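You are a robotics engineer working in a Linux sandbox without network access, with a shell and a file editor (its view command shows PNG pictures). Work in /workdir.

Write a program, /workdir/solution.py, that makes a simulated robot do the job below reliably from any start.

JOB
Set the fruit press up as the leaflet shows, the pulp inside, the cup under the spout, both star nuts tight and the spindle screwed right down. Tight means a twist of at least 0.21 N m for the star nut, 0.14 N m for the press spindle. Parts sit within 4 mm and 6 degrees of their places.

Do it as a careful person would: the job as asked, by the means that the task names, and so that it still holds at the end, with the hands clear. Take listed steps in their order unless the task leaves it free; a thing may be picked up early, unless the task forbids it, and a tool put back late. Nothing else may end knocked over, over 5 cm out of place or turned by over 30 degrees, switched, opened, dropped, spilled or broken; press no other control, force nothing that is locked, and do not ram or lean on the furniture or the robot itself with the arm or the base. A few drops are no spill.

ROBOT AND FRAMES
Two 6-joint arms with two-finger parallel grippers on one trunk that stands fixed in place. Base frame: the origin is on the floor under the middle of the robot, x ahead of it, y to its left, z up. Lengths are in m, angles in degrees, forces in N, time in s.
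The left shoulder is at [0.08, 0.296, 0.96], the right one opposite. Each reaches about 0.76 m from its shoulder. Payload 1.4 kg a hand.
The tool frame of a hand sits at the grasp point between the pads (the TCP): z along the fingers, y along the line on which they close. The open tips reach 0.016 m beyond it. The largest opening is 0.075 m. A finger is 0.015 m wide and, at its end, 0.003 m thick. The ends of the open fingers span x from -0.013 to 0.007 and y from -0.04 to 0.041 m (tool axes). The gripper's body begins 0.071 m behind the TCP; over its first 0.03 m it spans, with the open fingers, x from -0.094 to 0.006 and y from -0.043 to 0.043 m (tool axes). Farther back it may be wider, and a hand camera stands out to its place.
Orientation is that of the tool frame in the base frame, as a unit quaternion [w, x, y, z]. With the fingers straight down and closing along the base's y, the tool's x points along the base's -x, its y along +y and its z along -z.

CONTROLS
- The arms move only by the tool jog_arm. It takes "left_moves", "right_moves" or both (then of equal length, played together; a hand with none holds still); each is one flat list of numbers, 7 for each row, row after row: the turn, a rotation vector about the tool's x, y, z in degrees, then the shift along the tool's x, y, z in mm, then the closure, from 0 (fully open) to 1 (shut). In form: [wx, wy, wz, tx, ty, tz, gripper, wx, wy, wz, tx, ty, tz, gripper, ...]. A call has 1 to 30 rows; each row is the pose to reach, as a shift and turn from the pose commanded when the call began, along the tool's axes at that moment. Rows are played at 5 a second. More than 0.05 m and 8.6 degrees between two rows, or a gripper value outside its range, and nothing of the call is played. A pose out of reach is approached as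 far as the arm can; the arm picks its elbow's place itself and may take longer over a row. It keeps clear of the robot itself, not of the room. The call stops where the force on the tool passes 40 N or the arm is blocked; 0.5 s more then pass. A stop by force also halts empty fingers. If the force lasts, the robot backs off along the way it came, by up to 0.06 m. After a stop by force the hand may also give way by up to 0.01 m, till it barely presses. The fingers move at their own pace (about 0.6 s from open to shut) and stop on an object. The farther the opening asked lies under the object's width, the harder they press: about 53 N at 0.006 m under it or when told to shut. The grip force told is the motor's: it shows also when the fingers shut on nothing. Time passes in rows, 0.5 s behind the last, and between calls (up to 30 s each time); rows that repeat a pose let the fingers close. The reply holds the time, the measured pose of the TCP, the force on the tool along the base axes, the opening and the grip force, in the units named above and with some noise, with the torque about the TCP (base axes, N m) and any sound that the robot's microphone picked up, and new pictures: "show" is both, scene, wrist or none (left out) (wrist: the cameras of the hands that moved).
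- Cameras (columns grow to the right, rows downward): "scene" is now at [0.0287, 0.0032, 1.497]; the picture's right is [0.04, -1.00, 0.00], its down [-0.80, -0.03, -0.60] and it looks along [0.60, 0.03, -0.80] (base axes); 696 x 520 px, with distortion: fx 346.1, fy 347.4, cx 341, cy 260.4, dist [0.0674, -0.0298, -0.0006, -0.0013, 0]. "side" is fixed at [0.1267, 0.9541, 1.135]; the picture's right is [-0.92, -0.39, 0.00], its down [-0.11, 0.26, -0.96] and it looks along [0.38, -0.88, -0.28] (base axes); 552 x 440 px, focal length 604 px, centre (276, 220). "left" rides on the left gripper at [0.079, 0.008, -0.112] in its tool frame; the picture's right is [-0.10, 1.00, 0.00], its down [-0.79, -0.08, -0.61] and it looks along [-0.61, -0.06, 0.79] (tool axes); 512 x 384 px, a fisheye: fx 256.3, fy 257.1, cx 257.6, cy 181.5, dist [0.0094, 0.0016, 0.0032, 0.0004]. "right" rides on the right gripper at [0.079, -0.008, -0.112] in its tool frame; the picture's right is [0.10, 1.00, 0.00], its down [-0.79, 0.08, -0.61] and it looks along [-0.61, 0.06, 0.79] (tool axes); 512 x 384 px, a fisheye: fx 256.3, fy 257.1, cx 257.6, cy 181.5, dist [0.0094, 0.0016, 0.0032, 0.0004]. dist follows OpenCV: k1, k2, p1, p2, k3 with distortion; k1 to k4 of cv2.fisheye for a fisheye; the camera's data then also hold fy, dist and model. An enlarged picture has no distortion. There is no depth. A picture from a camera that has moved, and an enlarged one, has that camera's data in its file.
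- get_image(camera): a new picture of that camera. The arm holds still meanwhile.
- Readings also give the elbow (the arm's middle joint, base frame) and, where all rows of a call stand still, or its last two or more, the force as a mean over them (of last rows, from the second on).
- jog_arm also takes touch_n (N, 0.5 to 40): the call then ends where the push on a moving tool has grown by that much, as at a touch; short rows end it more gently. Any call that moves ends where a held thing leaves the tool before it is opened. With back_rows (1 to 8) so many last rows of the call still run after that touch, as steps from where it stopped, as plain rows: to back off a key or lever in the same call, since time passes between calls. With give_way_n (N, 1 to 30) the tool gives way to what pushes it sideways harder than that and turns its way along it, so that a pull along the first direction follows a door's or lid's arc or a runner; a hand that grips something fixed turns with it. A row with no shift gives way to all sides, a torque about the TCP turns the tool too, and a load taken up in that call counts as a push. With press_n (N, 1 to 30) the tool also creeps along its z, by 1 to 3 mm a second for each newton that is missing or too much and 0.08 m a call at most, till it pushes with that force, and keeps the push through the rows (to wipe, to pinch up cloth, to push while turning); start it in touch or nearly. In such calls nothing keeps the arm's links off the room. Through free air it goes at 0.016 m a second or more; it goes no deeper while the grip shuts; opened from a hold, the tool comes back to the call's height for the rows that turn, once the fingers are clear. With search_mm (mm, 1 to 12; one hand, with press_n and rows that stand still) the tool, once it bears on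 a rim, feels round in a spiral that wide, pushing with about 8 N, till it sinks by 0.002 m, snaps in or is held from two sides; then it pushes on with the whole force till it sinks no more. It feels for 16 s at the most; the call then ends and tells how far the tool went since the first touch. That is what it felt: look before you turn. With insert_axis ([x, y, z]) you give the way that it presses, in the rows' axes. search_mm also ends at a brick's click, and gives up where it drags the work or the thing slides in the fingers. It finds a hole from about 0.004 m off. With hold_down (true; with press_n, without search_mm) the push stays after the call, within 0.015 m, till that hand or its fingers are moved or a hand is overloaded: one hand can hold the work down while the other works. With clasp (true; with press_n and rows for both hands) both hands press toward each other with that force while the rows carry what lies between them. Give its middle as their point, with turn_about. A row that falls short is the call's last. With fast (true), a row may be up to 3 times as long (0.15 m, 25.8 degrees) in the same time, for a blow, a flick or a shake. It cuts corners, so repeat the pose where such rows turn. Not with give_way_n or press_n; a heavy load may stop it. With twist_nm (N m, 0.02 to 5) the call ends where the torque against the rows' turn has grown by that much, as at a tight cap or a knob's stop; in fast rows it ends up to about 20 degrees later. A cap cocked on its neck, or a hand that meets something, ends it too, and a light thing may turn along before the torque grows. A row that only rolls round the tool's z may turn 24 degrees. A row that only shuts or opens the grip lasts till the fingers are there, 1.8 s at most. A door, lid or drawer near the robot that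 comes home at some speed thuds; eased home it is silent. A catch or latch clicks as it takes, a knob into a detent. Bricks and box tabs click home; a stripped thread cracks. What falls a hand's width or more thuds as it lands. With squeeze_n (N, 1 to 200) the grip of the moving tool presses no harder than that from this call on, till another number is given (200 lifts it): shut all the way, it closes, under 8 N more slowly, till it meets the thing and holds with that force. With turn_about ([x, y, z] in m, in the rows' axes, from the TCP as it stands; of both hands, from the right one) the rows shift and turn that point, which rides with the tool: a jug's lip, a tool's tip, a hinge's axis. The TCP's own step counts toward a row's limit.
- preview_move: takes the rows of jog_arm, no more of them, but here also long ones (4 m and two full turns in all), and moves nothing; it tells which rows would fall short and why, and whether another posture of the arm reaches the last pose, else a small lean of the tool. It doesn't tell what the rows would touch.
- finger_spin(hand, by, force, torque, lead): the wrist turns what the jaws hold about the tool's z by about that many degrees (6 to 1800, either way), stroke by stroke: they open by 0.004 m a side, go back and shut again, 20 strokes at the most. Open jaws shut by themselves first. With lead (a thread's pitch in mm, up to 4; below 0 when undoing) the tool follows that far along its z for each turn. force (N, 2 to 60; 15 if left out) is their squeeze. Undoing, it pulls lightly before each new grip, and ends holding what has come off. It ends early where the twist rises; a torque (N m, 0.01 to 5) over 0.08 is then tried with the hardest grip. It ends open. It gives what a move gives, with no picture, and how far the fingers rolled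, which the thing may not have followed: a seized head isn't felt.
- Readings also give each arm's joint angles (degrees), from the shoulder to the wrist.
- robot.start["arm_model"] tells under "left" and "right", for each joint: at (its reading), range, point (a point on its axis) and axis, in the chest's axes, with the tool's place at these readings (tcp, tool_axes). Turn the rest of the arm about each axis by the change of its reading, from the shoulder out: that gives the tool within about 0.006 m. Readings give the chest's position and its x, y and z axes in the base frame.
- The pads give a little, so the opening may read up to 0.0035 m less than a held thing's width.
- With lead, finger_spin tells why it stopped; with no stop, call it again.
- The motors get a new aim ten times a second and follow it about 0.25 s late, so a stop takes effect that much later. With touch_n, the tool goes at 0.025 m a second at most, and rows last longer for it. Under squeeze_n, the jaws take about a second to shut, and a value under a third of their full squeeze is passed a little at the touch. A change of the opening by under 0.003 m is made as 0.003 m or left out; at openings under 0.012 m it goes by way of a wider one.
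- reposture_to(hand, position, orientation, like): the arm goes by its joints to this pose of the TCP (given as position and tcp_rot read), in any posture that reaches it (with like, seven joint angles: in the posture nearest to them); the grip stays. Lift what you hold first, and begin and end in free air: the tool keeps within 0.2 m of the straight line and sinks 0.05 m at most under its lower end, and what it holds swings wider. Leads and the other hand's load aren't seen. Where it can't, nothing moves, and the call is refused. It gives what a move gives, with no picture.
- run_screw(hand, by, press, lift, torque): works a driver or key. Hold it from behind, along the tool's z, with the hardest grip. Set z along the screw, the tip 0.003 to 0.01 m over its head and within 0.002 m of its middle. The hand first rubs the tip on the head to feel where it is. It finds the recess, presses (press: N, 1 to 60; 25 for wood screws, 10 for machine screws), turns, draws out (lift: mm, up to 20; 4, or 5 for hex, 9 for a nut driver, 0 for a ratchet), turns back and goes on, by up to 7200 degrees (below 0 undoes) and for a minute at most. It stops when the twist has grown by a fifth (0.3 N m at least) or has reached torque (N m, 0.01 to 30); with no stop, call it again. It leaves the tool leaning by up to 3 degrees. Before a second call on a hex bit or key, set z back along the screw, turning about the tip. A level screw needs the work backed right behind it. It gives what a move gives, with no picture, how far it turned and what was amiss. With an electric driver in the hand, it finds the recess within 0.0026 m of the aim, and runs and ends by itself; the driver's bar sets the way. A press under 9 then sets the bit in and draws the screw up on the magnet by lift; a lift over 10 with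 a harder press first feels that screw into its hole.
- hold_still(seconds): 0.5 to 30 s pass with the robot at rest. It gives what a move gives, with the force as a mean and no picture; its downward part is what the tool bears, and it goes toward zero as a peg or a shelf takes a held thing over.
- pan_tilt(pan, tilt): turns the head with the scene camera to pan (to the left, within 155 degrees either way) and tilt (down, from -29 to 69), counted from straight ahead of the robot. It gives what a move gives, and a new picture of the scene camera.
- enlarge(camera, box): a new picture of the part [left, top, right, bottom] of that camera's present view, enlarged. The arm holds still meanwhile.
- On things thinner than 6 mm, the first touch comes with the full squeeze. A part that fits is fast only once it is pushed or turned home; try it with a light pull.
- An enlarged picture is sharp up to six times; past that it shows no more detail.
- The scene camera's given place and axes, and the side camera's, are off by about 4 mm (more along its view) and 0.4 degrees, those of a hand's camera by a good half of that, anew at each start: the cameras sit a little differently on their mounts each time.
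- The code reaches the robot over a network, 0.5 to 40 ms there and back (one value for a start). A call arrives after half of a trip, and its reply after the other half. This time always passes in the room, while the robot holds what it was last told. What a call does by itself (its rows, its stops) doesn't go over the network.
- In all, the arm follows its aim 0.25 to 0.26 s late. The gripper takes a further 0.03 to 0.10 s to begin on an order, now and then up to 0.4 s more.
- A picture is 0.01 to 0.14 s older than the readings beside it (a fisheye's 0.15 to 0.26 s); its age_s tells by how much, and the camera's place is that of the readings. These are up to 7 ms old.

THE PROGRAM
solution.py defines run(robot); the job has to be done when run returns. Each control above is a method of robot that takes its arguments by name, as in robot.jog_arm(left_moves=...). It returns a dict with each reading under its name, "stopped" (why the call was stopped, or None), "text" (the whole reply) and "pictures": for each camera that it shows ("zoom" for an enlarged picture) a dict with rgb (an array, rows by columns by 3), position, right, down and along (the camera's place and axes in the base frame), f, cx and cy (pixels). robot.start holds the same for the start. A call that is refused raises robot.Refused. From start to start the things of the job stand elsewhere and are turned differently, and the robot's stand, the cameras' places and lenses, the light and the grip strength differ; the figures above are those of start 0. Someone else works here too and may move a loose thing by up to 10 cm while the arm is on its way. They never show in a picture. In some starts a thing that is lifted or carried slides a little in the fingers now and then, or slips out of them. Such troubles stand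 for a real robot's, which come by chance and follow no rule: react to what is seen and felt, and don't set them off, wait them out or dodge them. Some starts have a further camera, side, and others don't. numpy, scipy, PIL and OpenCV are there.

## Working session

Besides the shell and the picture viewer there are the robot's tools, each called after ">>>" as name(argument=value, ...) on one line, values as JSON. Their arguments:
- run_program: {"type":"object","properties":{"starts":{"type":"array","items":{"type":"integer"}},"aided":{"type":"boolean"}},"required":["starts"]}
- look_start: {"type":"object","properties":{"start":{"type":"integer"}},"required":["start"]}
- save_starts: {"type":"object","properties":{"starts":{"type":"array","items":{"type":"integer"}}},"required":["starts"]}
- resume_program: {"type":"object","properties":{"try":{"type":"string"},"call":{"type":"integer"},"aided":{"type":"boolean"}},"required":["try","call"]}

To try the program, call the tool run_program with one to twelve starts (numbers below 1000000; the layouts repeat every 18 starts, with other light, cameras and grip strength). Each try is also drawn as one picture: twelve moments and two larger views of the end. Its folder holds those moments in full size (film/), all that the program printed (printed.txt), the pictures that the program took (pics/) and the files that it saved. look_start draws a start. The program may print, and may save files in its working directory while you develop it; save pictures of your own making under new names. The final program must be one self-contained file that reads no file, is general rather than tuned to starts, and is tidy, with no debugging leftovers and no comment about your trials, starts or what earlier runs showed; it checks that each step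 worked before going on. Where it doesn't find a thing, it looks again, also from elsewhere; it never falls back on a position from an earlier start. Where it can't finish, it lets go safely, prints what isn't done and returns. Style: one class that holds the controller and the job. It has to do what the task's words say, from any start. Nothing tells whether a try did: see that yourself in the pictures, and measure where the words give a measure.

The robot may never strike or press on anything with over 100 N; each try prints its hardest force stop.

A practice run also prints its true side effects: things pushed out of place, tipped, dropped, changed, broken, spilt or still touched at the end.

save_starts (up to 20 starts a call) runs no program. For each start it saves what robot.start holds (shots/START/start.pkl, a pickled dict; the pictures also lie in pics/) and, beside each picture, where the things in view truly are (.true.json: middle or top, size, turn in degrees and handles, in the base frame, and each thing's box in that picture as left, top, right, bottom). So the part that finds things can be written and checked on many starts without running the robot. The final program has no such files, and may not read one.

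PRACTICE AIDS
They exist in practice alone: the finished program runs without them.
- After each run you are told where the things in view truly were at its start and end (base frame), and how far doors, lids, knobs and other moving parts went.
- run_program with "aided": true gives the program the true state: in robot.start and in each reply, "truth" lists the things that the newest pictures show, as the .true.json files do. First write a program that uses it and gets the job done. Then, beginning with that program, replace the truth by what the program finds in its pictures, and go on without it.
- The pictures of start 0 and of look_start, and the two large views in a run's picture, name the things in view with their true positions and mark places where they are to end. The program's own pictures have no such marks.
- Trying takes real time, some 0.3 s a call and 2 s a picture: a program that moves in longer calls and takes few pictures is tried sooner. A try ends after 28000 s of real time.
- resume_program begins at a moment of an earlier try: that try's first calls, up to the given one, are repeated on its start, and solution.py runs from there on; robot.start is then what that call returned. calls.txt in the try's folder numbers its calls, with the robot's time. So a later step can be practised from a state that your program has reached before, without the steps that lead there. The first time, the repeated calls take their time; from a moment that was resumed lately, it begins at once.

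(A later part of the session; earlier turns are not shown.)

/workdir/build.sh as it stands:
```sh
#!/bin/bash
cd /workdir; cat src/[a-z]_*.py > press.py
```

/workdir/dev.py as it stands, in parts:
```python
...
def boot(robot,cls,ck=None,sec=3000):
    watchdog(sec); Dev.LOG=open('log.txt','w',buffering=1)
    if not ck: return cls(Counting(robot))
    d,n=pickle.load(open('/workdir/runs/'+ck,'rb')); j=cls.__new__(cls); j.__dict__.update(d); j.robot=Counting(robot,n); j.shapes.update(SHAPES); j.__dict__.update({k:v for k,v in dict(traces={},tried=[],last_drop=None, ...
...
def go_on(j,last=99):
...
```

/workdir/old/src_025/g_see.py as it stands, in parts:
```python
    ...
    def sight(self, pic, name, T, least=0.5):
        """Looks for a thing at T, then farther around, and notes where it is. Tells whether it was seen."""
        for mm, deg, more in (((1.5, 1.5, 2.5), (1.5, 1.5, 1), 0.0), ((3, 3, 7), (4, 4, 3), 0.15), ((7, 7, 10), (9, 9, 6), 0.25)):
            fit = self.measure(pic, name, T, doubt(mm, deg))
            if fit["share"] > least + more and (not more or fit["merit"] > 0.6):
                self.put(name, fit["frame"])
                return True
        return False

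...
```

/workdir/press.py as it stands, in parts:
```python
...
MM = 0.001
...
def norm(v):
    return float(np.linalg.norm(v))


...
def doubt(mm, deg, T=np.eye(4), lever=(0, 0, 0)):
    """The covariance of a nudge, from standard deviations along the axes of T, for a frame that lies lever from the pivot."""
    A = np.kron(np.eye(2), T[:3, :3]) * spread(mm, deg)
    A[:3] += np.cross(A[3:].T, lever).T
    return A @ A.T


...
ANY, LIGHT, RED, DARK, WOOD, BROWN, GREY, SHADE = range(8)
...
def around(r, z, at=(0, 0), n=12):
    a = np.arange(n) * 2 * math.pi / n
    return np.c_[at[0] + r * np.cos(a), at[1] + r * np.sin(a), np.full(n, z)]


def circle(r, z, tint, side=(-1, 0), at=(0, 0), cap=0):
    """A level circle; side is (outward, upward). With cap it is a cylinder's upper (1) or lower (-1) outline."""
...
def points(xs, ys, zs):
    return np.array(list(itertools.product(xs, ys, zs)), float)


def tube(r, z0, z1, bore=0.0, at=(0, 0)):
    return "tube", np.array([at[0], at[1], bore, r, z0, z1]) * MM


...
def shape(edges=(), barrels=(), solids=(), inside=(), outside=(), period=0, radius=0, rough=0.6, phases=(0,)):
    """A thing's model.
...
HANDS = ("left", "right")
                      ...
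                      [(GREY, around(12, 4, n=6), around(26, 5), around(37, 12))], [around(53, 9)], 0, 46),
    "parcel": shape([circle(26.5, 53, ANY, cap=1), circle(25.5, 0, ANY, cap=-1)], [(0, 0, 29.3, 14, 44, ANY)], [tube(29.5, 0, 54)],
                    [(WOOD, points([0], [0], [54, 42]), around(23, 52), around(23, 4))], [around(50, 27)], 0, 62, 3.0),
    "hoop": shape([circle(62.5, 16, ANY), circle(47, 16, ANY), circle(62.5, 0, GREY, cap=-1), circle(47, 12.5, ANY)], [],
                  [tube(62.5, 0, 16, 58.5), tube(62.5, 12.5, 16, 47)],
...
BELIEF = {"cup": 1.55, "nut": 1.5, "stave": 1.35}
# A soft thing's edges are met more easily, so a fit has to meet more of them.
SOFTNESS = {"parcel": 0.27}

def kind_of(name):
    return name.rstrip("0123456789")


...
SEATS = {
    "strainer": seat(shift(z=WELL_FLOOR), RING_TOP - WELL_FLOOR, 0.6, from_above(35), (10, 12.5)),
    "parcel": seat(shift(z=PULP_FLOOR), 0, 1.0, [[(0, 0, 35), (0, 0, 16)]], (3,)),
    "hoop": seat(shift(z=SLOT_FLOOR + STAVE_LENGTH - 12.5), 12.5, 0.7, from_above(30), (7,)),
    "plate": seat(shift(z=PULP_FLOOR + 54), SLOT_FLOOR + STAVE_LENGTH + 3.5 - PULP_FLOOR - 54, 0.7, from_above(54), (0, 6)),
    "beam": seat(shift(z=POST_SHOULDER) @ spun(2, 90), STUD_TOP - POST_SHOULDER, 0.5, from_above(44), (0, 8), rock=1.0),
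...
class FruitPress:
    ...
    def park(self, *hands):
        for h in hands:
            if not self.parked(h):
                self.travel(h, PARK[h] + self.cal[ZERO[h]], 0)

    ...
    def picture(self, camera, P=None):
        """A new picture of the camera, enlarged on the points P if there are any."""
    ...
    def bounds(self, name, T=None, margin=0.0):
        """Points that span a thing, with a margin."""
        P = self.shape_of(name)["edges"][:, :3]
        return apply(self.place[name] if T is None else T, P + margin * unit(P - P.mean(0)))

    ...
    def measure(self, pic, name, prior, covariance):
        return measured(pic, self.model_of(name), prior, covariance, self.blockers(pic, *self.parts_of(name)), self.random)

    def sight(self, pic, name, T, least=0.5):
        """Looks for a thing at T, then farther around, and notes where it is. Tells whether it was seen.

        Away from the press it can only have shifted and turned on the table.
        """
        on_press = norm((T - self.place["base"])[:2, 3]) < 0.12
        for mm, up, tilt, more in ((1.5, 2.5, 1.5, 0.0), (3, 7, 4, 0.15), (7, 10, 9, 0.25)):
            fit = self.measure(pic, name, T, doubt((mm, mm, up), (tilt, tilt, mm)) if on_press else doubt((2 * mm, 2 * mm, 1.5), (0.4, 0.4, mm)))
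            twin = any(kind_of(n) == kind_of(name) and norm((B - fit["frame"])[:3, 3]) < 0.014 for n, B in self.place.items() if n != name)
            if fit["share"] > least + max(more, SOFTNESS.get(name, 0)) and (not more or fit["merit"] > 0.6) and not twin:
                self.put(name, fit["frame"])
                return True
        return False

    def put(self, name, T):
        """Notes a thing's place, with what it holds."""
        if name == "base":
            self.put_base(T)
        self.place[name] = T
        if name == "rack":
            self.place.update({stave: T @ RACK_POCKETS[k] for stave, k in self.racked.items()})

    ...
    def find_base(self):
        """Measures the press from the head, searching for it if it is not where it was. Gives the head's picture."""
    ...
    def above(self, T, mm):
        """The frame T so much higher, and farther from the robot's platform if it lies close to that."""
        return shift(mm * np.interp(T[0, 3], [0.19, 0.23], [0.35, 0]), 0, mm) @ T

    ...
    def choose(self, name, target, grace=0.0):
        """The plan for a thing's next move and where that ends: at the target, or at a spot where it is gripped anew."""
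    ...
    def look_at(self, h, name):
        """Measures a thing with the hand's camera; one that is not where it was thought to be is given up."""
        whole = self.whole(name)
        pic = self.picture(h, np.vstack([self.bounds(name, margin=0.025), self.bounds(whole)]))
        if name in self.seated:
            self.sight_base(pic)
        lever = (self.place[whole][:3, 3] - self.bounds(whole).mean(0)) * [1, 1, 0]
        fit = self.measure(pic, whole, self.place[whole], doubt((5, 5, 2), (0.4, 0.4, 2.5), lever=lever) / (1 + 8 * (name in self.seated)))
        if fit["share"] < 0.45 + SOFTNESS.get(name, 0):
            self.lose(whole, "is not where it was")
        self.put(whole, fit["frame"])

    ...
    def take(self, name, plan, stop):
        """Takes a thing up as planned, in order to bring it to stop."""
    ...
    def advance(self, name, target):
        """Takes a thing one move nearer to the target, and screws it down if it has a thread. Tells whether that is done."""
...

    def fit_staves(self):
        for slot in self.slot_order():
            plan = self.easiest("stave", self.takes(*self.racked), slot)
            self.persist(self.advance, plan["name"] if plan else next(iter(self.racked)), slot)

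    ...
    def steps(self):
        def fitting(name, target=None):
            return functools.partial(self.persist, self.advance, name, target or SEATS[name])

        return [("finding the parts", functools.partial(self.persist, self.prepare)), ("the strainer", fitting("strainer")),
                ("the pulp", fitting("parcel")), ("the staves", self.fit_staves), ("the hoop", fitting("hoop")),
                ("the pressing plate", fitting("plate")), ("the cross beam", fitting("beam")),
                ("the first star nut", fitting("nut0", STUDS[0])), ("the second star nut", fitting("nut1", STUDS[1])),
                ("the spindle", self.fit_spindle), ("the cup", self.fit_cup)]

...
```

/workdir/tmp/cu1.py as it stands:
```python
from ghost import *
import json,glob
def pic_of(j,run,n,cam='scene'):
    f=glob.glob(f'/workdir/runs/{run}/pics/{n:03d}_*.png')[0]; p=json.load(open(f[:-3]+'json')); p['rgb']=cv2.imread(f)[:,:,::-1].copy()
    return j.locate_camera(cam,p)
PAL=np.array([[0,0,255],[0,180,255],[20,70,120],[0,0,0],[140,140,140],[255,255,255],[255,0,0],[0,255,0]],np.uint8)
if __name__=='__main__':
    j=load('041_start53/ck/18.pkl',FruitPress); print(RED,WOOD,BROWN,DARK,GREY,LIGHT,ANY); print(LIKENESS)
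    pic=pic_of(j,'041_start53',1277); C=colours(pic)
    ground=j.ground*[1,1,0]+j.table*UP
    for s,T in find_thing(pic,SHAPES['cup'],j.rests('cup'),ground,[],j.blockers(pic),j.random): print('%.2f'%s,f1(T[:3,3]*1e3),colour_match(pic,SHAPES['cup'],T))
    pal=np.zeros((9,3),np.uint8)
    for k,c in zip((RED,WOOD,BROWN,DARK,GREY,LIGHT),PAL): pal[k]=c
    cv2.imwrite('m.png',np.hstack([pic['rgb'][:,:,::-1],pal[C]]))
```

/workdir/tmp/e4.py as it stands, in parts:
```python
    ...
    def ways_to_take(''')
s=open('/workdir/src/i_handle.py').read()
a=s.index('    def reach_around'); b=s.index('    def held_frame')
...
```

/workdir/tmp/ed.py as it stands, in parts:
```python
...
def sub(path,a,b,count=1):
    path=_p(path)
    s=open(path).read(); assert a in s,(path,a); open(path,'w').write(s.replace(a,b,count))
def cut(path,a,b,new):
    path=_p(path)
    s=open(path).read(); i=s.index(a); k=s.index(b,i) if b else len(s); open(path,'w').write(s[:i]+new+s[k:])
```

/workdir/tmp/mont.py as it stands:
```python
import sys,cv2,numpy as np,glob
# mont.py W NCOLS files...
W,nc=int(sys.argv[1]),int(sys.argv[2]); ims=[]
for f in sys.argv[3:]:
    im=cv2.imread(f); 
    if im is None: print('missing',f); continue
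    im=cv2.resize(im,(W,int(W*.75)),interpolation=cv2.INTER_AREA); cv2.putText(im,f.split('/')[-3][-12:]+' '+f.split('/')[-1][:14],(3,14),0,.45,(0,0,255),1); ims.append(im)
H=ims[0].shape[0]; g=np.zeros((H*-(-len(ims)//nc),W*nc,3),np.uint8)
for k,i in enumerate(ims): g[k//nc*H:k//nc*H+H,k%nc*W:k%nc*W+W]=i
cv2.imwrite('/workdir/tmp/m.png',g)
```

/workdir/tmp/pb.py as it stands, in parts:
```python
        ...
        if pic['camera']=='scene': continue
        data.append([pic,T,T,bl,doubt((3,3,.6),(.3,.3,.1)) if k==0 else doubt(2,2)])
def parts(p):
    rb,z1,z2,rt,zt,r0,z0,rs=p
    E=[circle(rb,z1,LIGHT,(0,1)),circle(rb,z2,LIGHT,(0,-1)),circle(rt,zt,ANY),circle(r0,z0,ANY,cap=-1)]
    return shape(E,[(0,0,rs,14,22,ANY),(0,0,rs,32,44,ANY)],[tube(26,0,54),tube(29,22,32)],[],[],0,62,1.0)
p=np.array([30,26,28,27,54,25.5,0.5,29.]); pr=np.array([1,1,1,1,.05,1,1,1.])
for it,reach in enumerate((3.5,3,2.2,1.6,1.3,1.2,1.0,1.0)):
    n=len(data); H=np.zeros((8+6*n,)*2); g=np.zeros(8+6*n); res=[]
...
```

View /workdir/tmp/m.png

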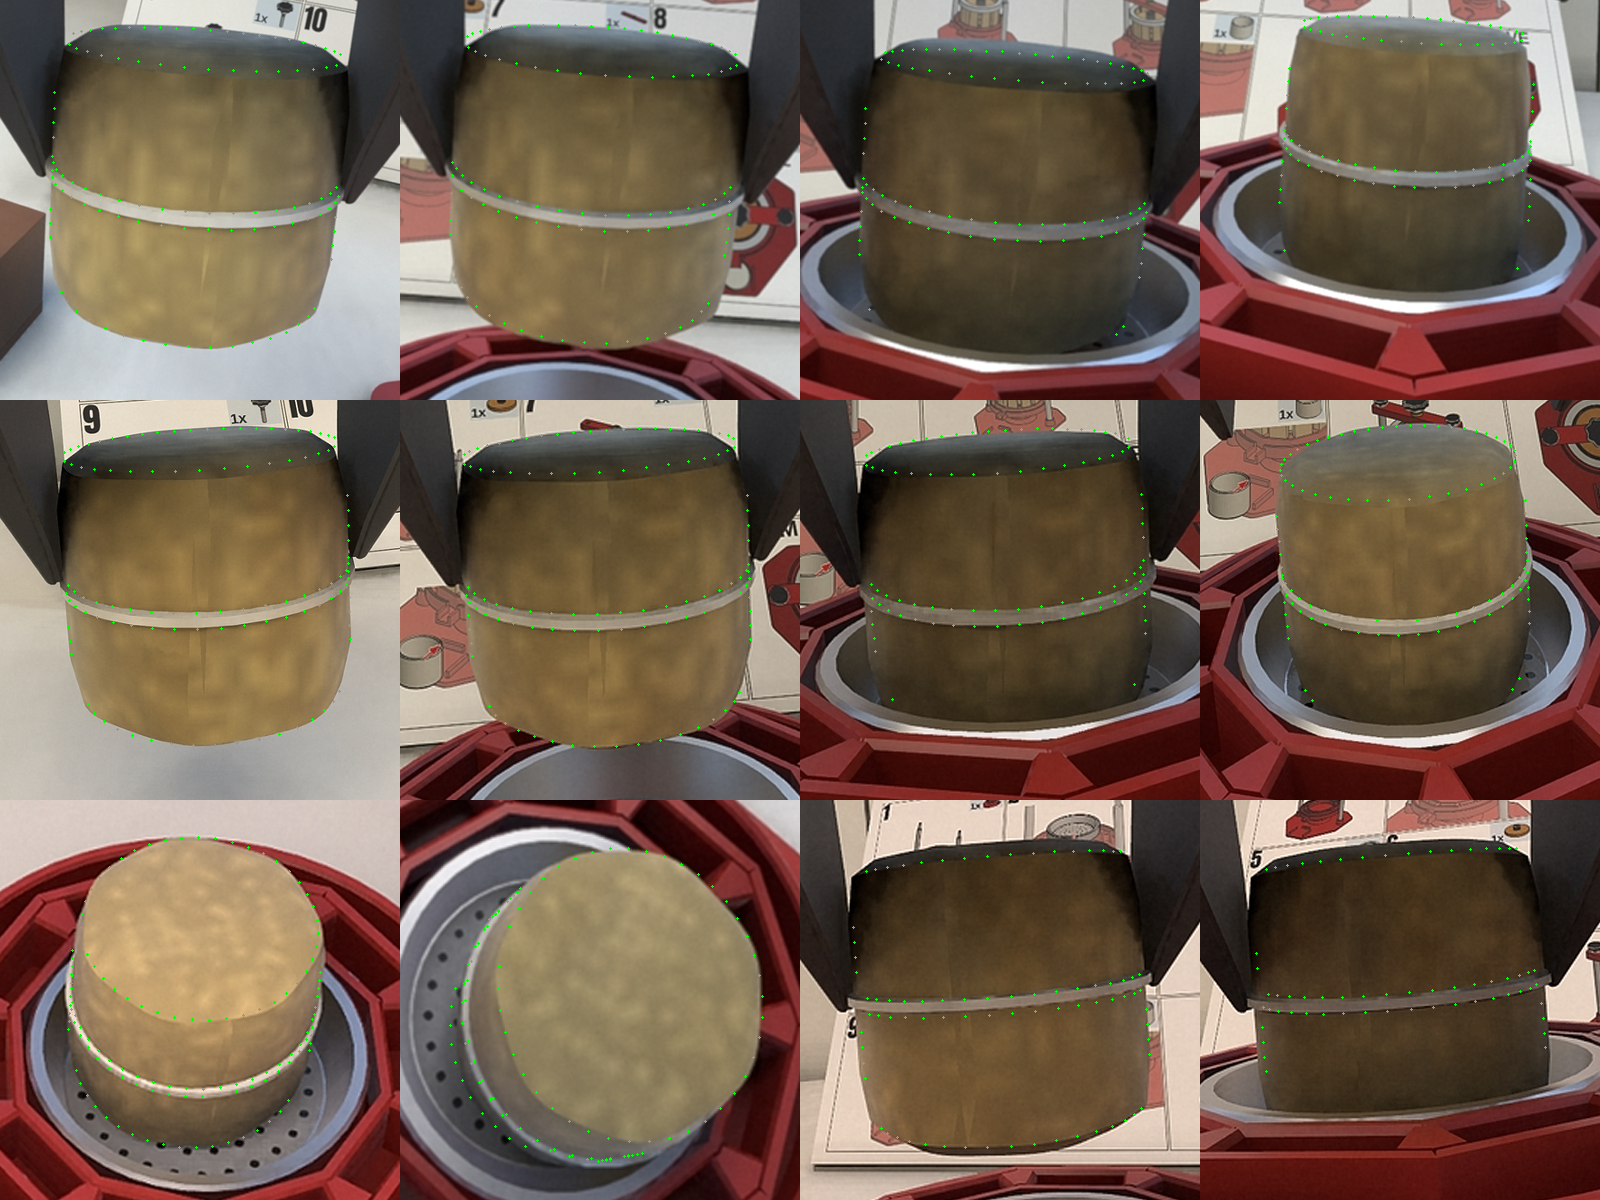

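```bash
cd /workdir/tmp && sed -i 's/circle(rt,zt,ANY),/circle(rt,zt,ANY,cap=1),/; s/\[:2\]):/[:3]):/; s/else doubt(2,2)/else doubt(3,3)/; s/^p=np.array.*; pr/p=np.array([29,27.3,30.2,27.3,54,27.2,4.7,29.]); pr/; s/(3.5,3,2.2,1.6,1.3,1.2,1.0,1.0)/(4,3.5,3,2.2,1.6,1.3,1.2,1.0)/; s/^for D_ in data\[::2\].*//' pb.py && timeout 500 python pb.py; cat ed.py; cat sv3.py
```

```text
0 29.3 27.2 30.2 27.0 54.0 27.4 4.6 29.0
1 29.4 27.0 30.0 26.8 54.0 27.3 4.0 29.0
2 29.4 26.9 29.8 26.7 54.0 27.2 3.6 29.1
3 29.5 26.9 29.7 26.6 54.0 27.1 3.4 29.2
4 29.5 26.7 29.6 26.5 54.0 27.1 3.2 29.2
5 29.5 26.6 29.5 26.4 54.0 27.1 3.0 29.3
6 29.5 26.5 29.5 26.2 54.0 27.1 2.9 29.3
7 29.5 26.4 29.4 26.1 54.0 27.1 2.8 29.3
b1 0 found nan sd nan
b2 3074 found 0.81 sd 0.49
top 1463 found 0.93 sd 0.50
bot 1191 found 0.95 sd 0.51
side 728 found 1.00 sd 0.35
def _p(path):
    if '/' in path: return path
    return '/workdir/src/'+path+('' if path.endswith('.py') else '.py')
def sub(path,a,b,count=1):
    path=_p(path)
    s=open(path).read(); assert a in s,(path,a); open(path,'w').write(s.replace(a,b,count))
def cut(path,a,b,new):
    path=_p(path)
    s=open(path).read(); i=s.index(a); k=s.index(b,i) if b else len(s); open(path,'w').write(s[:i]+new+s[k:])
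from cu1 import *
from multiprocessing import Pool
def raw(run,f):
    f=f'/workdir/runs/{run}/pics/'+f; p=json.load(open(f[:-3]+'json')); p['rgb']=cv2.imread(f)[:,:,::-1].copy(); return p
class Rep:
    def __init__(s,run):
        s.run=run; s.fs=sorted([f for f in os.listdir(f'/workdir/runs/{run}/pics') if f.endswith('png') and not f.startswith('000')],key=lambda f:int(f.split('_')[0]))
        s.start=dict(pickle.load(open(f'/workdir/shots/{int(run[9:])%18}/start.pkl','rb'))); s.base={a:b for a,b in s.start.items() if a!='pictures'}; s.k=0; s.Refused=KeyError
    def pan_tilt(s,**kw): s.k=1; return dict(s.base,pictures={'scene':raw(s.run,s.fs[0])})
    def enlarge(s,**kw):
        s.k+=1; return dict(s.base,pictures={'zoom':raw(s.run,s.fs[min(s.k-1,7)])})
class SJ(FruitPress):
    def play(s,*a,**k): return True
def one(run):
    t0=time.process_time(); j=SJ(Rep(run)); j.survey(); o=load(run+'/ck/00.pkl').place; B=o['base']@inv(j.place['base'])
    c=lambda n,T:j.bounds(n,T).mean(0)
    d=[f"{n}:{'new' if n not in o else 'gone' if n not in j.place else '%.0f'%(norm(c(n,B@j.place[n])-c(n,o[n]))*1e3)}" for n in LOOSE if (n in o)!=(n in j.place) or n in o and norm(c(n,B@j.place[n])-c(n,o[n]))>0.008]
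    near=min(distance(j.shapes['leaflet']['solids'],apply(inv(j.place['leaflet']),j.bounds(n))).min()*1e3 for n in j.place if n!='leaflet')
    return f"{run[9:]} {d or ''} sp{lean(j.place['spindle']) if 'spindle' in j.place else -1:.0f} lf{near:.0f} {time.process_time()-t0:.0f}s"
if __name__=='__main__':
    runs=[os.path.basename(r) for pat in (sys.argv[1:] or ['031','041']) for r in sorted(glob.glob(f'/workdir/runs/{pat}*'))]
    print(' | '.join(Pool(2).map(one,runs)))/workdir/tmp/pb.py:33: RuntimeWarning: Mean of empty slice.
  r=res[sel]; print(nm,len(r),'found %.2f'%(r[:,3]>0).mean(),'sd %.2f'%r[r[:,3]>0,2].std())
numpy/_core/_methods.py:144: RuntimeWarning: invalid value encountered in scalar divide
  ret = ret.dtype.type(ret / rcount)
numpy/_core/_methods.py:222: RuntimeWarning: Degrees of freedom <= 0 for slice
  ret = _var(a, axis=axis, dtype=dtype, out=out, ddof=ddof,
numpy/_core/_methods.py:180: RuntimeWarning: invalid value encountered in divide
  arrmean = um.true_divide(arrmean, div, out=arrmean,
numpy/_core/_methods.py:214: RuntimeWarning: invalid value encountered in scalar divide
  ret = ret.dtype.type(ret / rcount)
```

```bash
cd /workdir/tmp && cat > e1.py <<'E'
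from ed import *
cut('c_parts','    "parcel": shape([circle(26.5','    "hoop": shape(','''    "parcel": shape([circle(26.1, 53.8, ANY, cap=1), circle(27.1, 2.7, ANY, cap=-1), circle(29.6, 26.2, LIGHT, (0, 1)), circle(29.6, 29.1, LIGHT, (0, -1))],
                    [(0, 0, 29.3, z, z + 11, ANY) for z in (13, 32)], [tube(27, 0, 54), tube(29.3, 9, 46)],
                    [(WOOD, points([0], [0], [54, 42]), around(23, 52), around(23, 4))], [around(50, 27)], 0, 62, 1.3),
''')
cut('c_parts',"# A soft thing's edges","\n\ndef kind_of",'')
sub('g_see','least + max(more, SOFTNESS.get(name, 0)) and','least + more and')
sub('i_handle',' + SOFTNESS.get(name, 0)','')
sub('k_job','''    def fit_staves(self):''','''    def pulp_is_central(self):
        """Nothing guides the pulp, so the head checks it from above; if it is off the middle, it is taken up again."""
        self.park(*HANDS)
        self.find_base()
        pic = self.picture("scene", self.bounds("parcel", margin=0.03))
        fit = self.measure(pic, "parcel", self.place["parcel"], doubt((4, 4, 0.3), 0.5))
        if fit["share"] < 0.5 or norm((fit["frame"] - self.place["parcel"])[:2, 3]) < 3 * MM:
            return True
        del self.seated["parcel"]
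        self.put("parcel", fit["frame"])
        self.take("parcel", *self.choose("parcel", SEATS["parcel"]))
        return False

    def fit_staves(self):''')
E
python e1.py && cd .. && ./build.sh && grep -n SOFT press.py; sed -n '/^BELIEF/,/^def kind_of/p' press.py; cd tmp; timeout 570 python sv3.py 041 042
```

```text
BELIEF = {"cup": 1.55, "nut": 1.5, "stave": 1.35}


def kind_of(name):
39  sp72 lf67 27s | 41  sp72 lf66 27s | 44  sp72 lf39 27s | 45  sp88 lf49 30s | 46  sp72 lf44 27s | 47  sp72 lf26 29s | 48  sp88 lf59 24s | 49  sp72 lf57 34s | 51  sp72 lf67 30s | 53 ['cup:new'] sp72 lf45 32s | 58  sp72 lf37 26s | 60 ['spindle:23'] sp72 lf45 28s | 36  sp72 lf31 24s | 43  sp72 lf65 23s | 50  sp72 lf39 25s | 52  sp72 lf37 26s | 55  sp72 lf104 23s | 56  sp72 lf44 30s | 61  sp72 lf72 21s | 66  sp88 lf62 21s | 68  sp72 lf41 24s | 70  sp72 lf43 23s | 71  sp72 lf53 29s | 73  sp72 lf103 22s
```

```bash
cd /workdir/tmp && cat > e2.py <<'E'
from ed import *
cut('k_job','    def pulp_is_central','    def fit_staves','''    def centre(self, name, target):
        """Advances a thing that nothing guides, and checks it from above. If it is off the middle, it is taken up again a few times."""
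        if not self.advance(name, target):
            return False
        self.park(*HANDS)
        self.find_base()
        fit = self.measure(self.picture("scene", self.bounds(name, margin=0.03)), name, self.place[name], doubt((4, 4, 0.3), 0.5))
        off = norm((fit["frame"] - self.place[name])[:2, 3]) / MM
        if fit["share"] < 0.5 or off < 2.8 or sum(taken == name for taken, _, _ in self.tried) > 3:
            return True
        del self.seated[name]
        self.put(name, fit["frame"])
        self.take(name, *self.choose(name, target))
        return False

''')
sub('k_job','''        def fitting(name, target=None):
            return functools.partial(self.persist, self.advance, name, target or SEATS[name])''','''        def fitting(name, target=None, attempt=self.advance):
            return functools.partial(self.persist, attempt, name, target or SEATS[name])''')
sub('k_job','''("the pulp", fitting("parcel")), ("the staves", self.fit_staves), ("the hoop", fitting("hoop")),
''','''("the pulp", fitting("parcel", attempt=self.centre)), ("the staves", self.fit_staves), ("the hoop", fitting("hoop")),
''')
E
python e2.py; cd ..; ./build.sh; grep -B14 -A12 -m1 '!!.*force\|!! .*[Ff]orce' runs/042_start55/log.txt | cut -c1-200
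```

```text
[531 946s]   settle True 1 -0.8 0.4 0.2 -0.1 0.0 -0.0 -> -0.2 -0.1 0.5 0.1 -0.0 -2.3
[532 948s]   glide 0.3 -0.1 -9.5 err 1.3 -2.4 -1.6 -0.0 0.3 -0.3 F 0.0 1.2 2.1 
[533 951s]   glide -1.4 2.4 -28.0 err -0.7 -1.3 -0.3 -0.3 0.2 -0.1 F 2.5 1.1 5.4 
[537 956s]   base right True share 0.45 moved 0.2 -0.4 -0.1 -0.0 0.0 0.0 | base 0.1 -0.1 0.0 -0.0
[537 956s]   measure plate 0.83/0.74 0.0 -2.6 -0.4 -0.0 -0.4 0.0
[537 956s]   sight right plate True
[537 956s] SITS plate True 0.0 -2.6 -0.4 target
[537 956s] CHECKPOINT 14 cpu 125
[537 956s] CHOOSE beam -> seat right tilt 24 w 30 drop 0 via (0, 0, 44) effort 1.1 at 243.7 -162.5
[540 966s]   fix_aim set()
[542 967s]   measure beam 0.91/0.87 -1.6 -0.0 -0.5 -0.1 0.0 -0.1
[542 967s]   looked 
[543 969s]   glide -1.7 -0.5 -20.9 err 1.0 1.3 1.1 0.1 -0.3 0.2 F -0.6 -1.5 3.3 
[544 971s]   glide -1.0 -1.3 -24.6 err 1.2 0.5 -0.4 0.1 -0.1 -0.0 F 0.5 0.7 4.4 
[545 971s]   !! stopped in row 1 (right hand): the force on the tool passed its limit at 40 N (the readings are from after the stop); the commanded pose is now the measured one []
[546 972s]   !! stopped (right hand): the held thing left the tool; the commanded pose is now the measured one []
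[546 973s]   fix_aim set()
[547 974s]   close 3 gap 29.9 39.3
[550 980s]   fix_aim set()
[552 982s]   rest 2 -0.0 0.0 -0.1 0.2 -0.0 -0.0 q 29.2 -8.7 137.2 38.0 21.9 -58.0
[553 982s]   measure beam 0.84/0.79 0.3 -0.4 -0.6 0.1 0.1 0.1
[553 982s]   measure beam 0.84/0.79 0.2 -0.3 -0.7 0.1 0.2 0.1
[553 982s]   held 0.5 0.3 0.6 0.7 0.5 0.3 
[556 993s]   fix_aim set()
[558 994s]   base right True share 0.65 moved 1.1 -0.2 0.5 0.0 -0.1 -0.2 | base 0.3 -0.0 0.1 -0.1
[558 994s]   measure beam 0.85/0.80 -0.1 -0.0 0.1 0.0 0.1 -0.1
[558 994s]   measure beam 0.83/0.78 -0.2 -0.1 0.2 0.0 0.1 -0.1
```

```bash
cd /workdir; for s in 50 73; do echo == $s; grep -B16 -m1 'plate has caught' runs/042_start$s/log.txt | grep -v fix_aim | cut -c1-160; done; for s in 36 73; do echo == $s;  grep -B4 'press is not where' runs/042_start$s/log.txt | cut -c1-160; done; echo == 56;  grep -B5 'beam is not where' runs/042_start56/log.txt | cut -c1-160; echo == 66;  grep -B4 'nut1 is not where' runs/042_start66/log.txt | cut -c1-160
```

```text
== 50
[513 931s]   close 1 gap 24.9 36.9
[518 937s]   measure plate 0.82/0.73 0.1 0.5 0.1 0.1 0.7 -0.0
[518 937s]   measure plate 0.82/0.73 0.2 0.5 0.0 0.1 0.7 -0.0
[518 937s]   held 0.6 0.3 0.9 0.4 0.7 0.8 
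[523 950s]   base right True share 0.64 moved -0.0 -0.0 0.1 0.0 -0.0 -0.0 | base -0.0 -0.0 -0.0 -0.0
[523 950s]   measure plate 0.88/0.78 0.1 -0.1 -0.0 0.1 -0.2 0.0
[523 950s]   held 0.5 0.3 0.7 0.4 0.6 0.8 
[524 952s]   glide 0.2 0.3 -32.0 err 1.0 0.6 0.4 0.1 -0.2 0.1 F 0.9 -1.0 2.9 
[526 953s]   base right True share 0.54 moved -0.3 0.1 -0.2 0.0 0.0 -0.0 | base -0.1 -0.0 -0.0 -0.0
[526 953s]   measure plate 0.86/0.76 -0.0 0.1 0.1 0.0 -0.0 -0.0
[526 953s]   held 0.5 0.3 0.7 0.4 0.6 0.8 
[529 958s]   settle True 3 0.9 0.6 -0.1 -0.0 -0.1 0.1 -> 0.3 0.3 -0.6 -0.2 -0.1 0.6
[530 960s]   glide -0.2 -0.3 -8.4 err 0.1 0.2 -0.1 0.1 -0.1 -0.2 F 0.5 1.7 4.1 
[531 963s]   glide -0.1 -0.1 -29.4 err 7.7 3.2 5.8 0.9 -1.7 -0.1 F 0.6 1.0 4.5 
PRINT Trying again: the plate has caught on something. 
== 73
[538 975s]   held 0.5 0.3 0.7 0.4 0.7 0.8 
[539 978s]   glide -1.2 -0.4 -31.9 err 0.1 0.6 -1.0 0.0 0.2 -0.0 F -1.0 0.8 2.4 
[541 979s]   base right True share 0.52 moved -0.1 -0.0 -0.2 0.0 -0.0 0.0 | base -0.1 -0.0 0.0 0.0
[541 979s]   measure plate 0.86/0.76 0.0 -0.1 0.0 -0.0 -0.1 -0.0
[541 979s]   held 0.5 0.3 0.6 0.4 0.6 0.8 
[542 982s]   glide -0.3 -0.5 -8.0 err 0.8 0.2 2.6 -0.1 -0.1 0.2 F 3.7 2.8 2.7 
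[544 982s]   measure base 0.62/0.54 1.0 0.1 0.5 0.0 -0.1 -0.2
[544 982s]   measure plate 0.88/0.75 0.1 -0.1 0.2 -0.1 -0.4 -0.0
[544 982s]   seen_inside False
[545 984s]   glide -0.9 -0.3 6.4 err 0.1 -0.7 -1.9 -0.1 0.1 0.1 F -0.9 -0.6 -4.9 
[547 986s]   base right True share 0.50 moved 0.2 -0.3 0.1 -0.0 0.0 -0.0 | base 0.1 -0.1 -0.0 -0.0
[547 986s]   measure plate 0.88/0.77 -0.1 -0.1 -0.1 -0.0 -0.1 -0.0
[547 986s]   held 0.5 0.3 0.7 0.5 0.7 1.0 
[548 988s]   settle True 1 0.0 -0.5 -1.9 -0.2 -0.0 0.1 -> 0.5 -0.4 0.2 0.0 -0.1 -0.2
[549 990s]   glide -0.4 0.4 -9.2 err 0.8 -0.5 0.5 -0.0 -0.2 0.1 F -0.7 0.2 3.5 
[550 993s]   glide -0.6 0.5 -30.0 err 6.5 3.3 6.6 0.9 -1.7 -0.2 F 2.1 -0.9 5.2 
PRINT Trying again: the plate has caught on something. 
== 36
[558 1034s]   fix_aim set()
[560 1036s]   rest 2 -0.0 0.2 -0.4 0.2 0.0 0.1 q -18.5 54.6 32.4 72.4 -46.5 61.5
[561 1036s]   base left False share 0.00 moved 0.0 0.0 0.0 -0.0 -0.0 -0.0 | base 0.0 0.0 0.0 -0.0
[563 1037s]   base left False share 0.00 moved 0.0 0.0 0.0 -0.0 -0.0 0.0 | base 0.0 0.0 0.0 -0.0
PRINT Trying again: the press is not where it was. 
--
[574 1058s]   fix_aim set()
[577 1061s]   rest 3 -0.0 0.0 -0.0 -0.0 0.0 -0.0 q -19.3 54.1 33.0 70.8 -46.4 61.1
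[578 1061s]   base left False share 0.00 moved 0.0 0.0 0.0 -0.0 0.0 0.0 | base 0.0 0.0 0.0 0.0
[580 1062s]   base left False share 0.00 moved 0.0 0.0 0.0 0.0 0.0 0.0 | base 0.0 0.0 0.0 0.0
PRINT Trying again: the press is not where it was. 
== 73
[517 941s]   held 0.6 0.3 0.9 0.5 0.7 0.8 
[520 951s]   fix_aim set()
[522 952s]   base right False share 0.41 moved 0.0 0.0 0.0 -0.0 -0.0 -0.0 | base 0.0 0.0 0.0 -0.0
[524 953s]   base right False share 0.42 moved 0.0 0.0 0.0 -0.0 -0.0 -0.0 | base 0.0 0.0 0.0 -0.0
PRINT Trying again: the press is not where it was. 
== 56
[554 1038s]   glide -0.6 2.2 -20.8 err 2.3 -0.4 0.7 -0.2 -0.5 0.0 F -0.5 -1.6 2.8 
[555 1039s]   settle True 1 2.3 -0.4 0.7 -0.2 -0.5 0.0 -> 0.2 -0.4 1.2 -0.3 0.2 -0.0
[556 1042s]   glide -0.3 0.3 -24.8 err 0.8 0.7 11.2 1.1 -0.1 -0.4 F -1.2 -1.2 10.5 
[557 1044s]   glide -0.8 -0.7 32.8 err -1.0 0.4 -0.9 0.0 0.4 -0.2 F -1.2 -0.8 -4.3 
[559 1045s]   measure beam 0.25/0.27 -20.2 6.4 -0.0 0.0 -0.0 -0.0
PRINT Trying again: the beam is not where it was. 
== 66
[746 1455s] CHOOSE nut1 -> seat left tilt 18 w 29 drop 0 via (0, 0, 25) effort 0.7 at 239.1 198.3
[748 1463s]   fix_aim set()
[750 1470s]   fix_aim set()
[752 1471s]   measure nut1 0.00/0.00 0.0 0.0 0.0 0.0 -0.0 0.0
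PRINT Trying again: the nut1 is not where it was. 
```

```bash
cd /workdir; grep "CHOOSE plate" runs/04[12]_*/log.txt | sed 's/runs.//; s/.log.txt:\[[^]]*\] CHOOSE plate -> seat//' | cut -c1-70 | paste - - ; grep -A32 -m1 'plate has caught' runs/042_start50/log.txt | grep -v fix_aim | cut -c1-160; for r in runs/04[12]_*; do awk -v r=${r: -2} '/CHOOSE plate/{p=1} p&&/glide/{g=$0} p&&(/SITS plate/||/has caught/){print r, g; exit}' $r/log.txt | cut -c1-110; done
```

```text
041_start39 right tilt 18 w 25.5 drop 0 via (0, 0, 54) effort 0.8 at 3	041_start41 right tilt 12 w 25.5 drop 0 via (0, 0, 54) effort 0.8 at 4
041_start44 right tilt 30 w 25.5 drop 0 via (0, 0, 54) effort 1.0 at 4	041_start45 right tilt 36 w 25.5 drop 0 via (0, 0, 54) effort 1.1 at 4
041_start46 right tilt 24 w 25.5 drop 0 via (0, 0, 54) effort 1.0 at 3	041_start47 right tilt 12 w 25.5 drop 0 via (0, 0, 54) effort 0.8 at 3
041_start48 right tilt 30 w 25.5 drop 0 via (0, 0, 54) effort 1.0 at 3	041_start49 right tilt 6 w 25.5 drop 0 via (0, 0, 54) effort 0.7 at 36
041_start51 right tilt 54 w 25.5 drop 0 via (0, 0, 54) effort 1.6 at 5	041_start53 right tilt 18 w 25.5 drop 0 via (0, 0, 54) effort 0.8 at 3
041_start58 left tilt 18 w 25.5 drop 0 via (0, 0, 54) effort 0.9 at 35	041_start60 right tilt 18 w 25.5 drop 0 via (0, 0, 54) effort 0.9 at 4
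042_start36 right tilt 42 w 25.5 drop 0 via (0, 0, 54) effort 1.1 at 4	042_start43 right tilt 30 w 25.5 drop 0 via (0, 0, 54) effort 1.0 at 4
042_start50 right tilt 24 w 25.5 drop 0 via (0, 0, 54) effort 0.9 at 4	042_start52 right tilt 36 w 25.5 drop 0 via (0, 0, 54) effort 1.0 at 4
042_start55 right tilt 24 w 25.5 drop 0 via (0, 0, 54) effort 0.9 at 3	042_start56 right tilt 24 w 25.5 drop 0 via (0, 0, 54) effort 1.0 at 4
042_start61 right tilt 30 w 25.5 drop 0 via (0, 0, 54) effort 1.0 at 4	042_start66 right tilt 30 w 25.5 drop 0 via (0, 0, 54) effort 1.0 at 3
042_start68 right tilt 24 w 25.5 drop 0 via (0, 0, 54) effort 0.9 at 4	042_start70 right tilt 36 w 25.5 drop 0 via (0, 0, 54) effort 1.0 at 4
042_start71 right tilt 18 w 25.5 drop 0 via (0, 0, 54) effort 0.8 at 3	042_start73 right tilt 24 w 25.5 drop 0 via (0, 0, 54) effort 0.9 at 3
042_start73 right tilt 12 w 25.5 drop 0 via (0, 0, 54) effort 1.1 at 5	
PRINT Trying again: the plate has caught on something. 
[537 976s]   base scene True share 0.76 moved 0.4 -0.4 0.3 0.0 0.0 0.2 | base 0.6 -0.5 0.1 0.2
[541 981s]   measure plate 0.14/0.24 -0.0 0.1 0.0 0.0 0.0 -0.0
[541 981s]   measure plate 0.91/0.82 -6.1 4.5 2.2 11.4 14.9 1.1
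[541 981s]   held 0.6 0.3 1.0 0.7 0.6 0.8 
[546 991s]   base right True share 0.57 moved 0.4 -0.1 0.1 -0.0 -0.0 -0.1 | base 0.1 0.1 -0.0 -0.0
[546 991s]   measure plate 0.82/0.75 -0.1 0.1 0.1 0.1 0.1 0.0
[546 991s]   measure plate 0.80/0.74 0.1 0.4 0.2 0.3 -0.1 0.0
[546 991s]   held 0.5 0.3 0.8 0.8 0.6 0.8 
[547 994s]   glide 1.9 -0.2 -27.6 err -0.3 0.4 -0.3 0.0 0.1 0.0 F 1.2 -0.2 3.2 
[549 995s]   base right True share 0.53 moved 0.0 -0.2 0.1 0.0 0.0 -0.0 | base 0.0 -0.0 -0.0 -0.0
[549 995s]   measure plate 0.73/0.68 0.1 0.0 -0.1 -0.0 0.0 0.0
[549 995s]   measure plate 0.73/0.68 0.1 0.0 -0.1 -0.1 0.1 0.0
[549 995s]   held 0.5 0.3 0.7 0.8 0.6 0.8 
[550 997s]   settle True 1 -0.4 0.6 -0.7 -0.0 0.1 0.1 -> -0.2 0.4 -0.3 -0.3 -0.0 0.6
[551 999s]   glide 0.2 -0.5 -8.8 err -2.0 -0.3 -2.3 -0.2 0.5 0.1 F 0.8 0.2 4.2 
[552 1002s]   glide 1.7 0.2 -27.2 err -0.7 -0.2 -0.3 0.1 0.2 -0.2 F -0.3 1.1 4.1 
[556 1006s]   base right True share 0.53 moved -0.7 0.3 -0.2 0.0 0.0 -0.0 | base -0.3 0.1 0.1 -0.0
[556 1006s]   measure plate 0.84/0.73 -0.8 -0.4 -0.5 0.3 -0.6 -0.0
[556 1006s]   sight right plate True
[556 1006s] SITS plate True -0.8 -0.4 -0.5 target
[556 1006s] CHECKPOINT 14 cpu 119
[556 1006s] CHOOSE beam -> seat right tilt 24 w 30 drop 0 via (0, 0, 44) effort 1.1 at 333.6 -341.9
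[561 1018s]   measure beam 0.84/0.82 -0.7 -0.8 -0.4 -0.1 0.0 0.2
[561 1018s]   looked 
[562 1021s]   glide -2.5 -3.1 -20.8 err 1.7 0.1 0.3 0.3 -0.4 -0.0 F -1.2 0.8 4.0 
[563 1023s]   glide -1.7 -0.1 -23.8 err 2.6 0.7 0.5 0.2 -0.6 -0.0 F 0.9 -0.8 3.5 
[564 1024s]   settle True 1 2.7 0.8 0.5 0.2 -0.6 -0.0 -> 0.4 0.8 0.3 0.5 0.1 -0.1
[565 1026s]   close 1 gap 30.0 40.5
39 [584 1082s]   glide 0.3 0.7 -24.6 err -1.4 0.1 -0.8 -0.2 0.3 0.0 F 0.4 -0.4 4.5 
41 [742 1298s]   glide 1.1 0.7 -26.3 err -0.9 -0.7 -0.8 -0.3 0.2 -0.1 F 1.5 1.1 4.6 
44 [532 1009s]   glide 0.0 0.3 -26.6 err -0.6 -0.4 -0.8 -0.2 0.2 -0.3 F -0.9 0.5 4.4 
45 [514 966s]   glide -0.5 0.7 -29.3 err 2.5 1.6 3.8 0.5 -0.7 0.2 F -0.8 -1.4 3.3 
46 [610 1134s]   glide 1.3 1.8 -24.8 err -1.0 -1.5 -1.1 -0.4 0.5 -0.1 F 4.3 1.6 4.5 
47 [505 933s]   glide 1.0 0.6 -27.1 err -1.0 -0.1 -1.4 -0.3 0.6 0.1 F 3.6 1.8 5.1 
48 [540 1001s]   glide 0.8 0.7 -31.0 err 9.8 10.6 22.8 2.6 -2.5 0.2 F 3.3 2.7 11.7 
49 [512 937s]   glide -0.5 0.9 -27.4 err -0.1 -0.8 -0.8 -0.1 0.2 0.1 F 0.9 -0.2 4.3 
51 [773 1288s]   glide 0.7 1.1 -22.2 err 0.1 0.2 0.9 0.1 -0.1 0.1 F 1.0 0.2 3.8 
53 [521 1003s]   glide 0.8 0.8 -29.4 err -0.3 -0.2 -0.7 -0.1 0.2 -0.0 F 0.3 -0.5 4.1 
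58 [532 1011s]   glide 1.4 -0.7 -28.3 err -0.7 0.4 -0.2 0.1 0.1 0.1 F -0.3 -0.2 3.3 
60 [505 990s]   glide 0.7 0.2 -28.1 err -1.2 -0.9 -0.6 -0.1 0.1 -0.0 F -2.2 -1.7 2.8 
36 [533 980s]   glide -0.4 0.2 -30.4 err -0.7 -0.2 -0.8 -0.1 0.2 0.1 F -1.8 -1.8 3.3 
43 [529 977s]   glide 1.2 0.4 -24.6 err -1.3 -0.8 -0.6 -0.1 0.1 -0.1 F 2.3 -0.2 4.6 
50 [531 963s]   glide -0.1 -0.1 -29.4 err 7.7 3.2 5.8 0.9 -1.7 -0.1 F 0.6 1.0 4.5 
52 [639 1101s]   glide 1.6 1.0 -26.1 err -1.1 -0.9 -0.7 -0.1 0.2 0.0 F 0.3 0.9 3.9 
55 [533 951s]   glide -1.4 2.4 -28.0 err -0.7 -1.3 -0.3 -0.3 0.2 -0.1 F 2.5 1.1 5.4 
56 [544 1018s]   glide 0.9 1.2 -23.8 err -1.3 -1.9 -0.9 -0.3 0.6 -0.3 F 4.4 2.1 6.0 
61 [553 980s]   glide 1.5 0.9 -26.4 err -1.1 -0.7 -0.7 -0.2 0.3 0.1 F -1.0 0.2 4.3 
66 [561 1028s]   glide 1.5 1.8 -27.8 err -0.5 -0.5 -0.6 -0.1 0.1 0.1 F 1.9 1.4 4.6 
68 [590 1054s]   glide 1.0 1.1 -26.1 err -2.0 0.1 -1.1 -0.1 0.3 0.1 F -3.7 -2.9 2.6 
70 [565 992s]   glide 1.9 1.5 -26.5 err -0.7 -1.1 -0.6 -0.2 0.2 -0.1 F 2.5 1.6 5.3 
71 [511 979s]   glide 0.1 0.6 -31.3 err -0.6 -0.3 -0.7 -0.0 0.2 0.0 F 0.6 1.0 4.5 
73 [550 993s]   glide -0.6 0.5 -30.0 err 6.5 3.3 6.6 0.9 -1.7 -0.2 F 2.1 -0.9 5.2 
```

```bash
cd /workdir/tmp; ls ../runs/042_start36/fit | grep -E "^05(5|6|7|8|9).*jpg" | tr '\n' ' '; timeout 60 python mont.py 400 4 ../runs/042_start50/fit/0526.jpg ../runs/042_start73/fit/0522.jpg ../runs/042_start73/fit/0524.jpg ../runs/042_start73/fit/0544.jpg ../runs/042_start36/fit/0561.jpg ../runs/042_start36/fit/0563.jpg ../runs/042_start56/fit/0559.jpg ../runs/042_start66/fit/0752.jpg; grep -B12 -A40 -m1 'press is not where' ../runs/042_start36/log.txt | grep -E "CHOOSE|SITS|PRINT|held|base left|base right" | cut -c1-150
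```

```text
0556.jpg 0561.jpg 0563.jpg 0568.jpg 0572.jpg 0578.jpg 0580.jpg 0585.jpg 0590.jpg 0595.jpg 0599.jpg [556 1028s]   held 0.4 0.4 0.5 0.4 0.5 0.5 
[561 1036s]   base left False share 0.00 moved 0.0 0.0 0.0 -0.0 -0.0 -0.0 | base 0.0 0.0 0.0 -0.0
[563 1037s]   base left False share 0.00 moved 0.0 0.0 0.0 -0.0 -0.0 0.0 | base 0.0 0.0 0.0 -0.0
PRINT Trying again: the press is not where it was. 
[572 1051s]   held 0.4 0.4 0.5 0.3 0.5 0.4 
[578 1061s]   base left False share 0.00 moved 0.0 0.0 0.0 -0.0 0.0 0.0 | base 0.0 0.0 0.0 0.0
[580 1062s]   base left False share 0.00 moved 0.0 0.0 0.0 0.0 0.0 0.0 | base 0.0 0.0 0.0 0.0
PRINT Trying again: the press is not where it was. 
[590 1080s]   held 0.4 0.3 0.4 0.3 0.5 0.3 
[595 1091s]   held 0.3 0.3 0.4 0.3 0.5 0.3 
[599 1097s]   held 0.4 0.3 0.4 0.3 0.5 0.3 
[604 1105s] CHOOSE beam -> seat left tilt 48 w 30 drop 0 via (0, 0, 44) effort 2.4 at 474.7 -138.2
```

View /workdir/tmp/m.png

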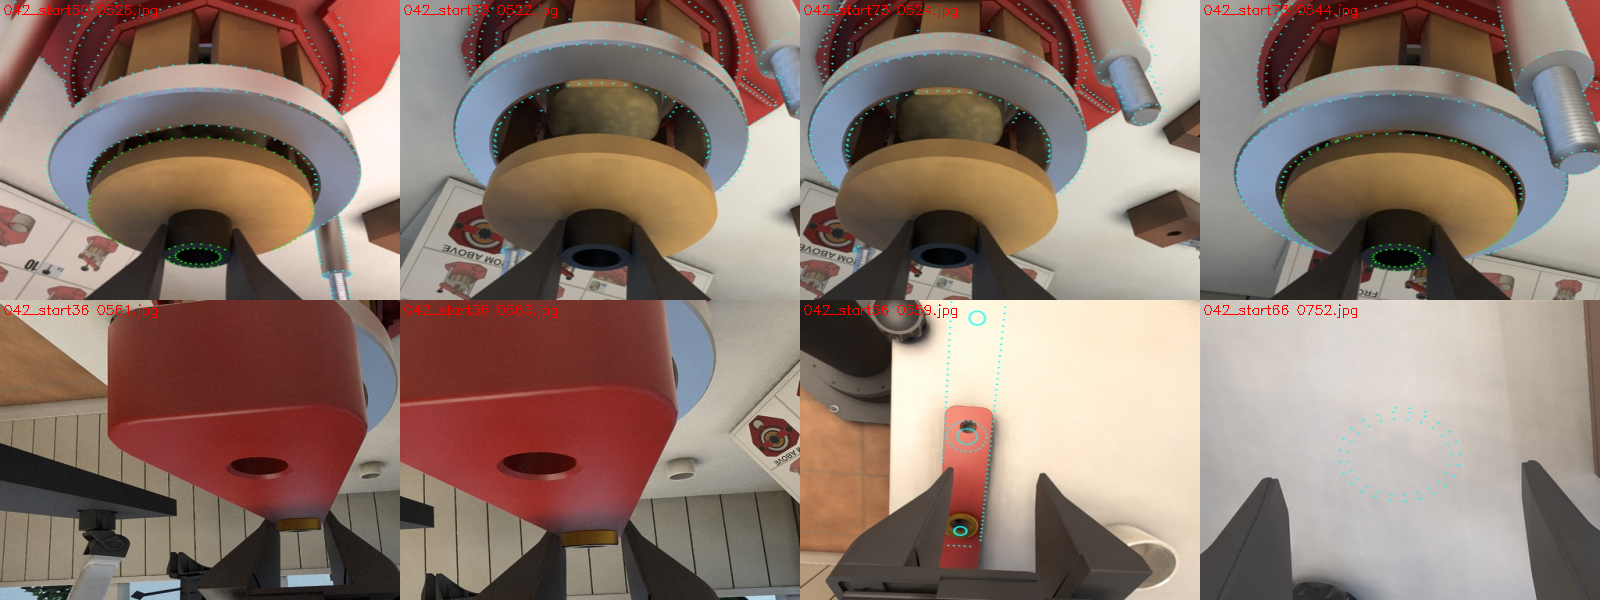

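```bash
cd /workdir && cat > solution.py <<'E'
import sys; sys.path.insert(0,'/workdir')
from dev import *
def run(robot): go_on(boot(robot,Dev,None,2500),last=2)
E
```

```text
(no output)
```

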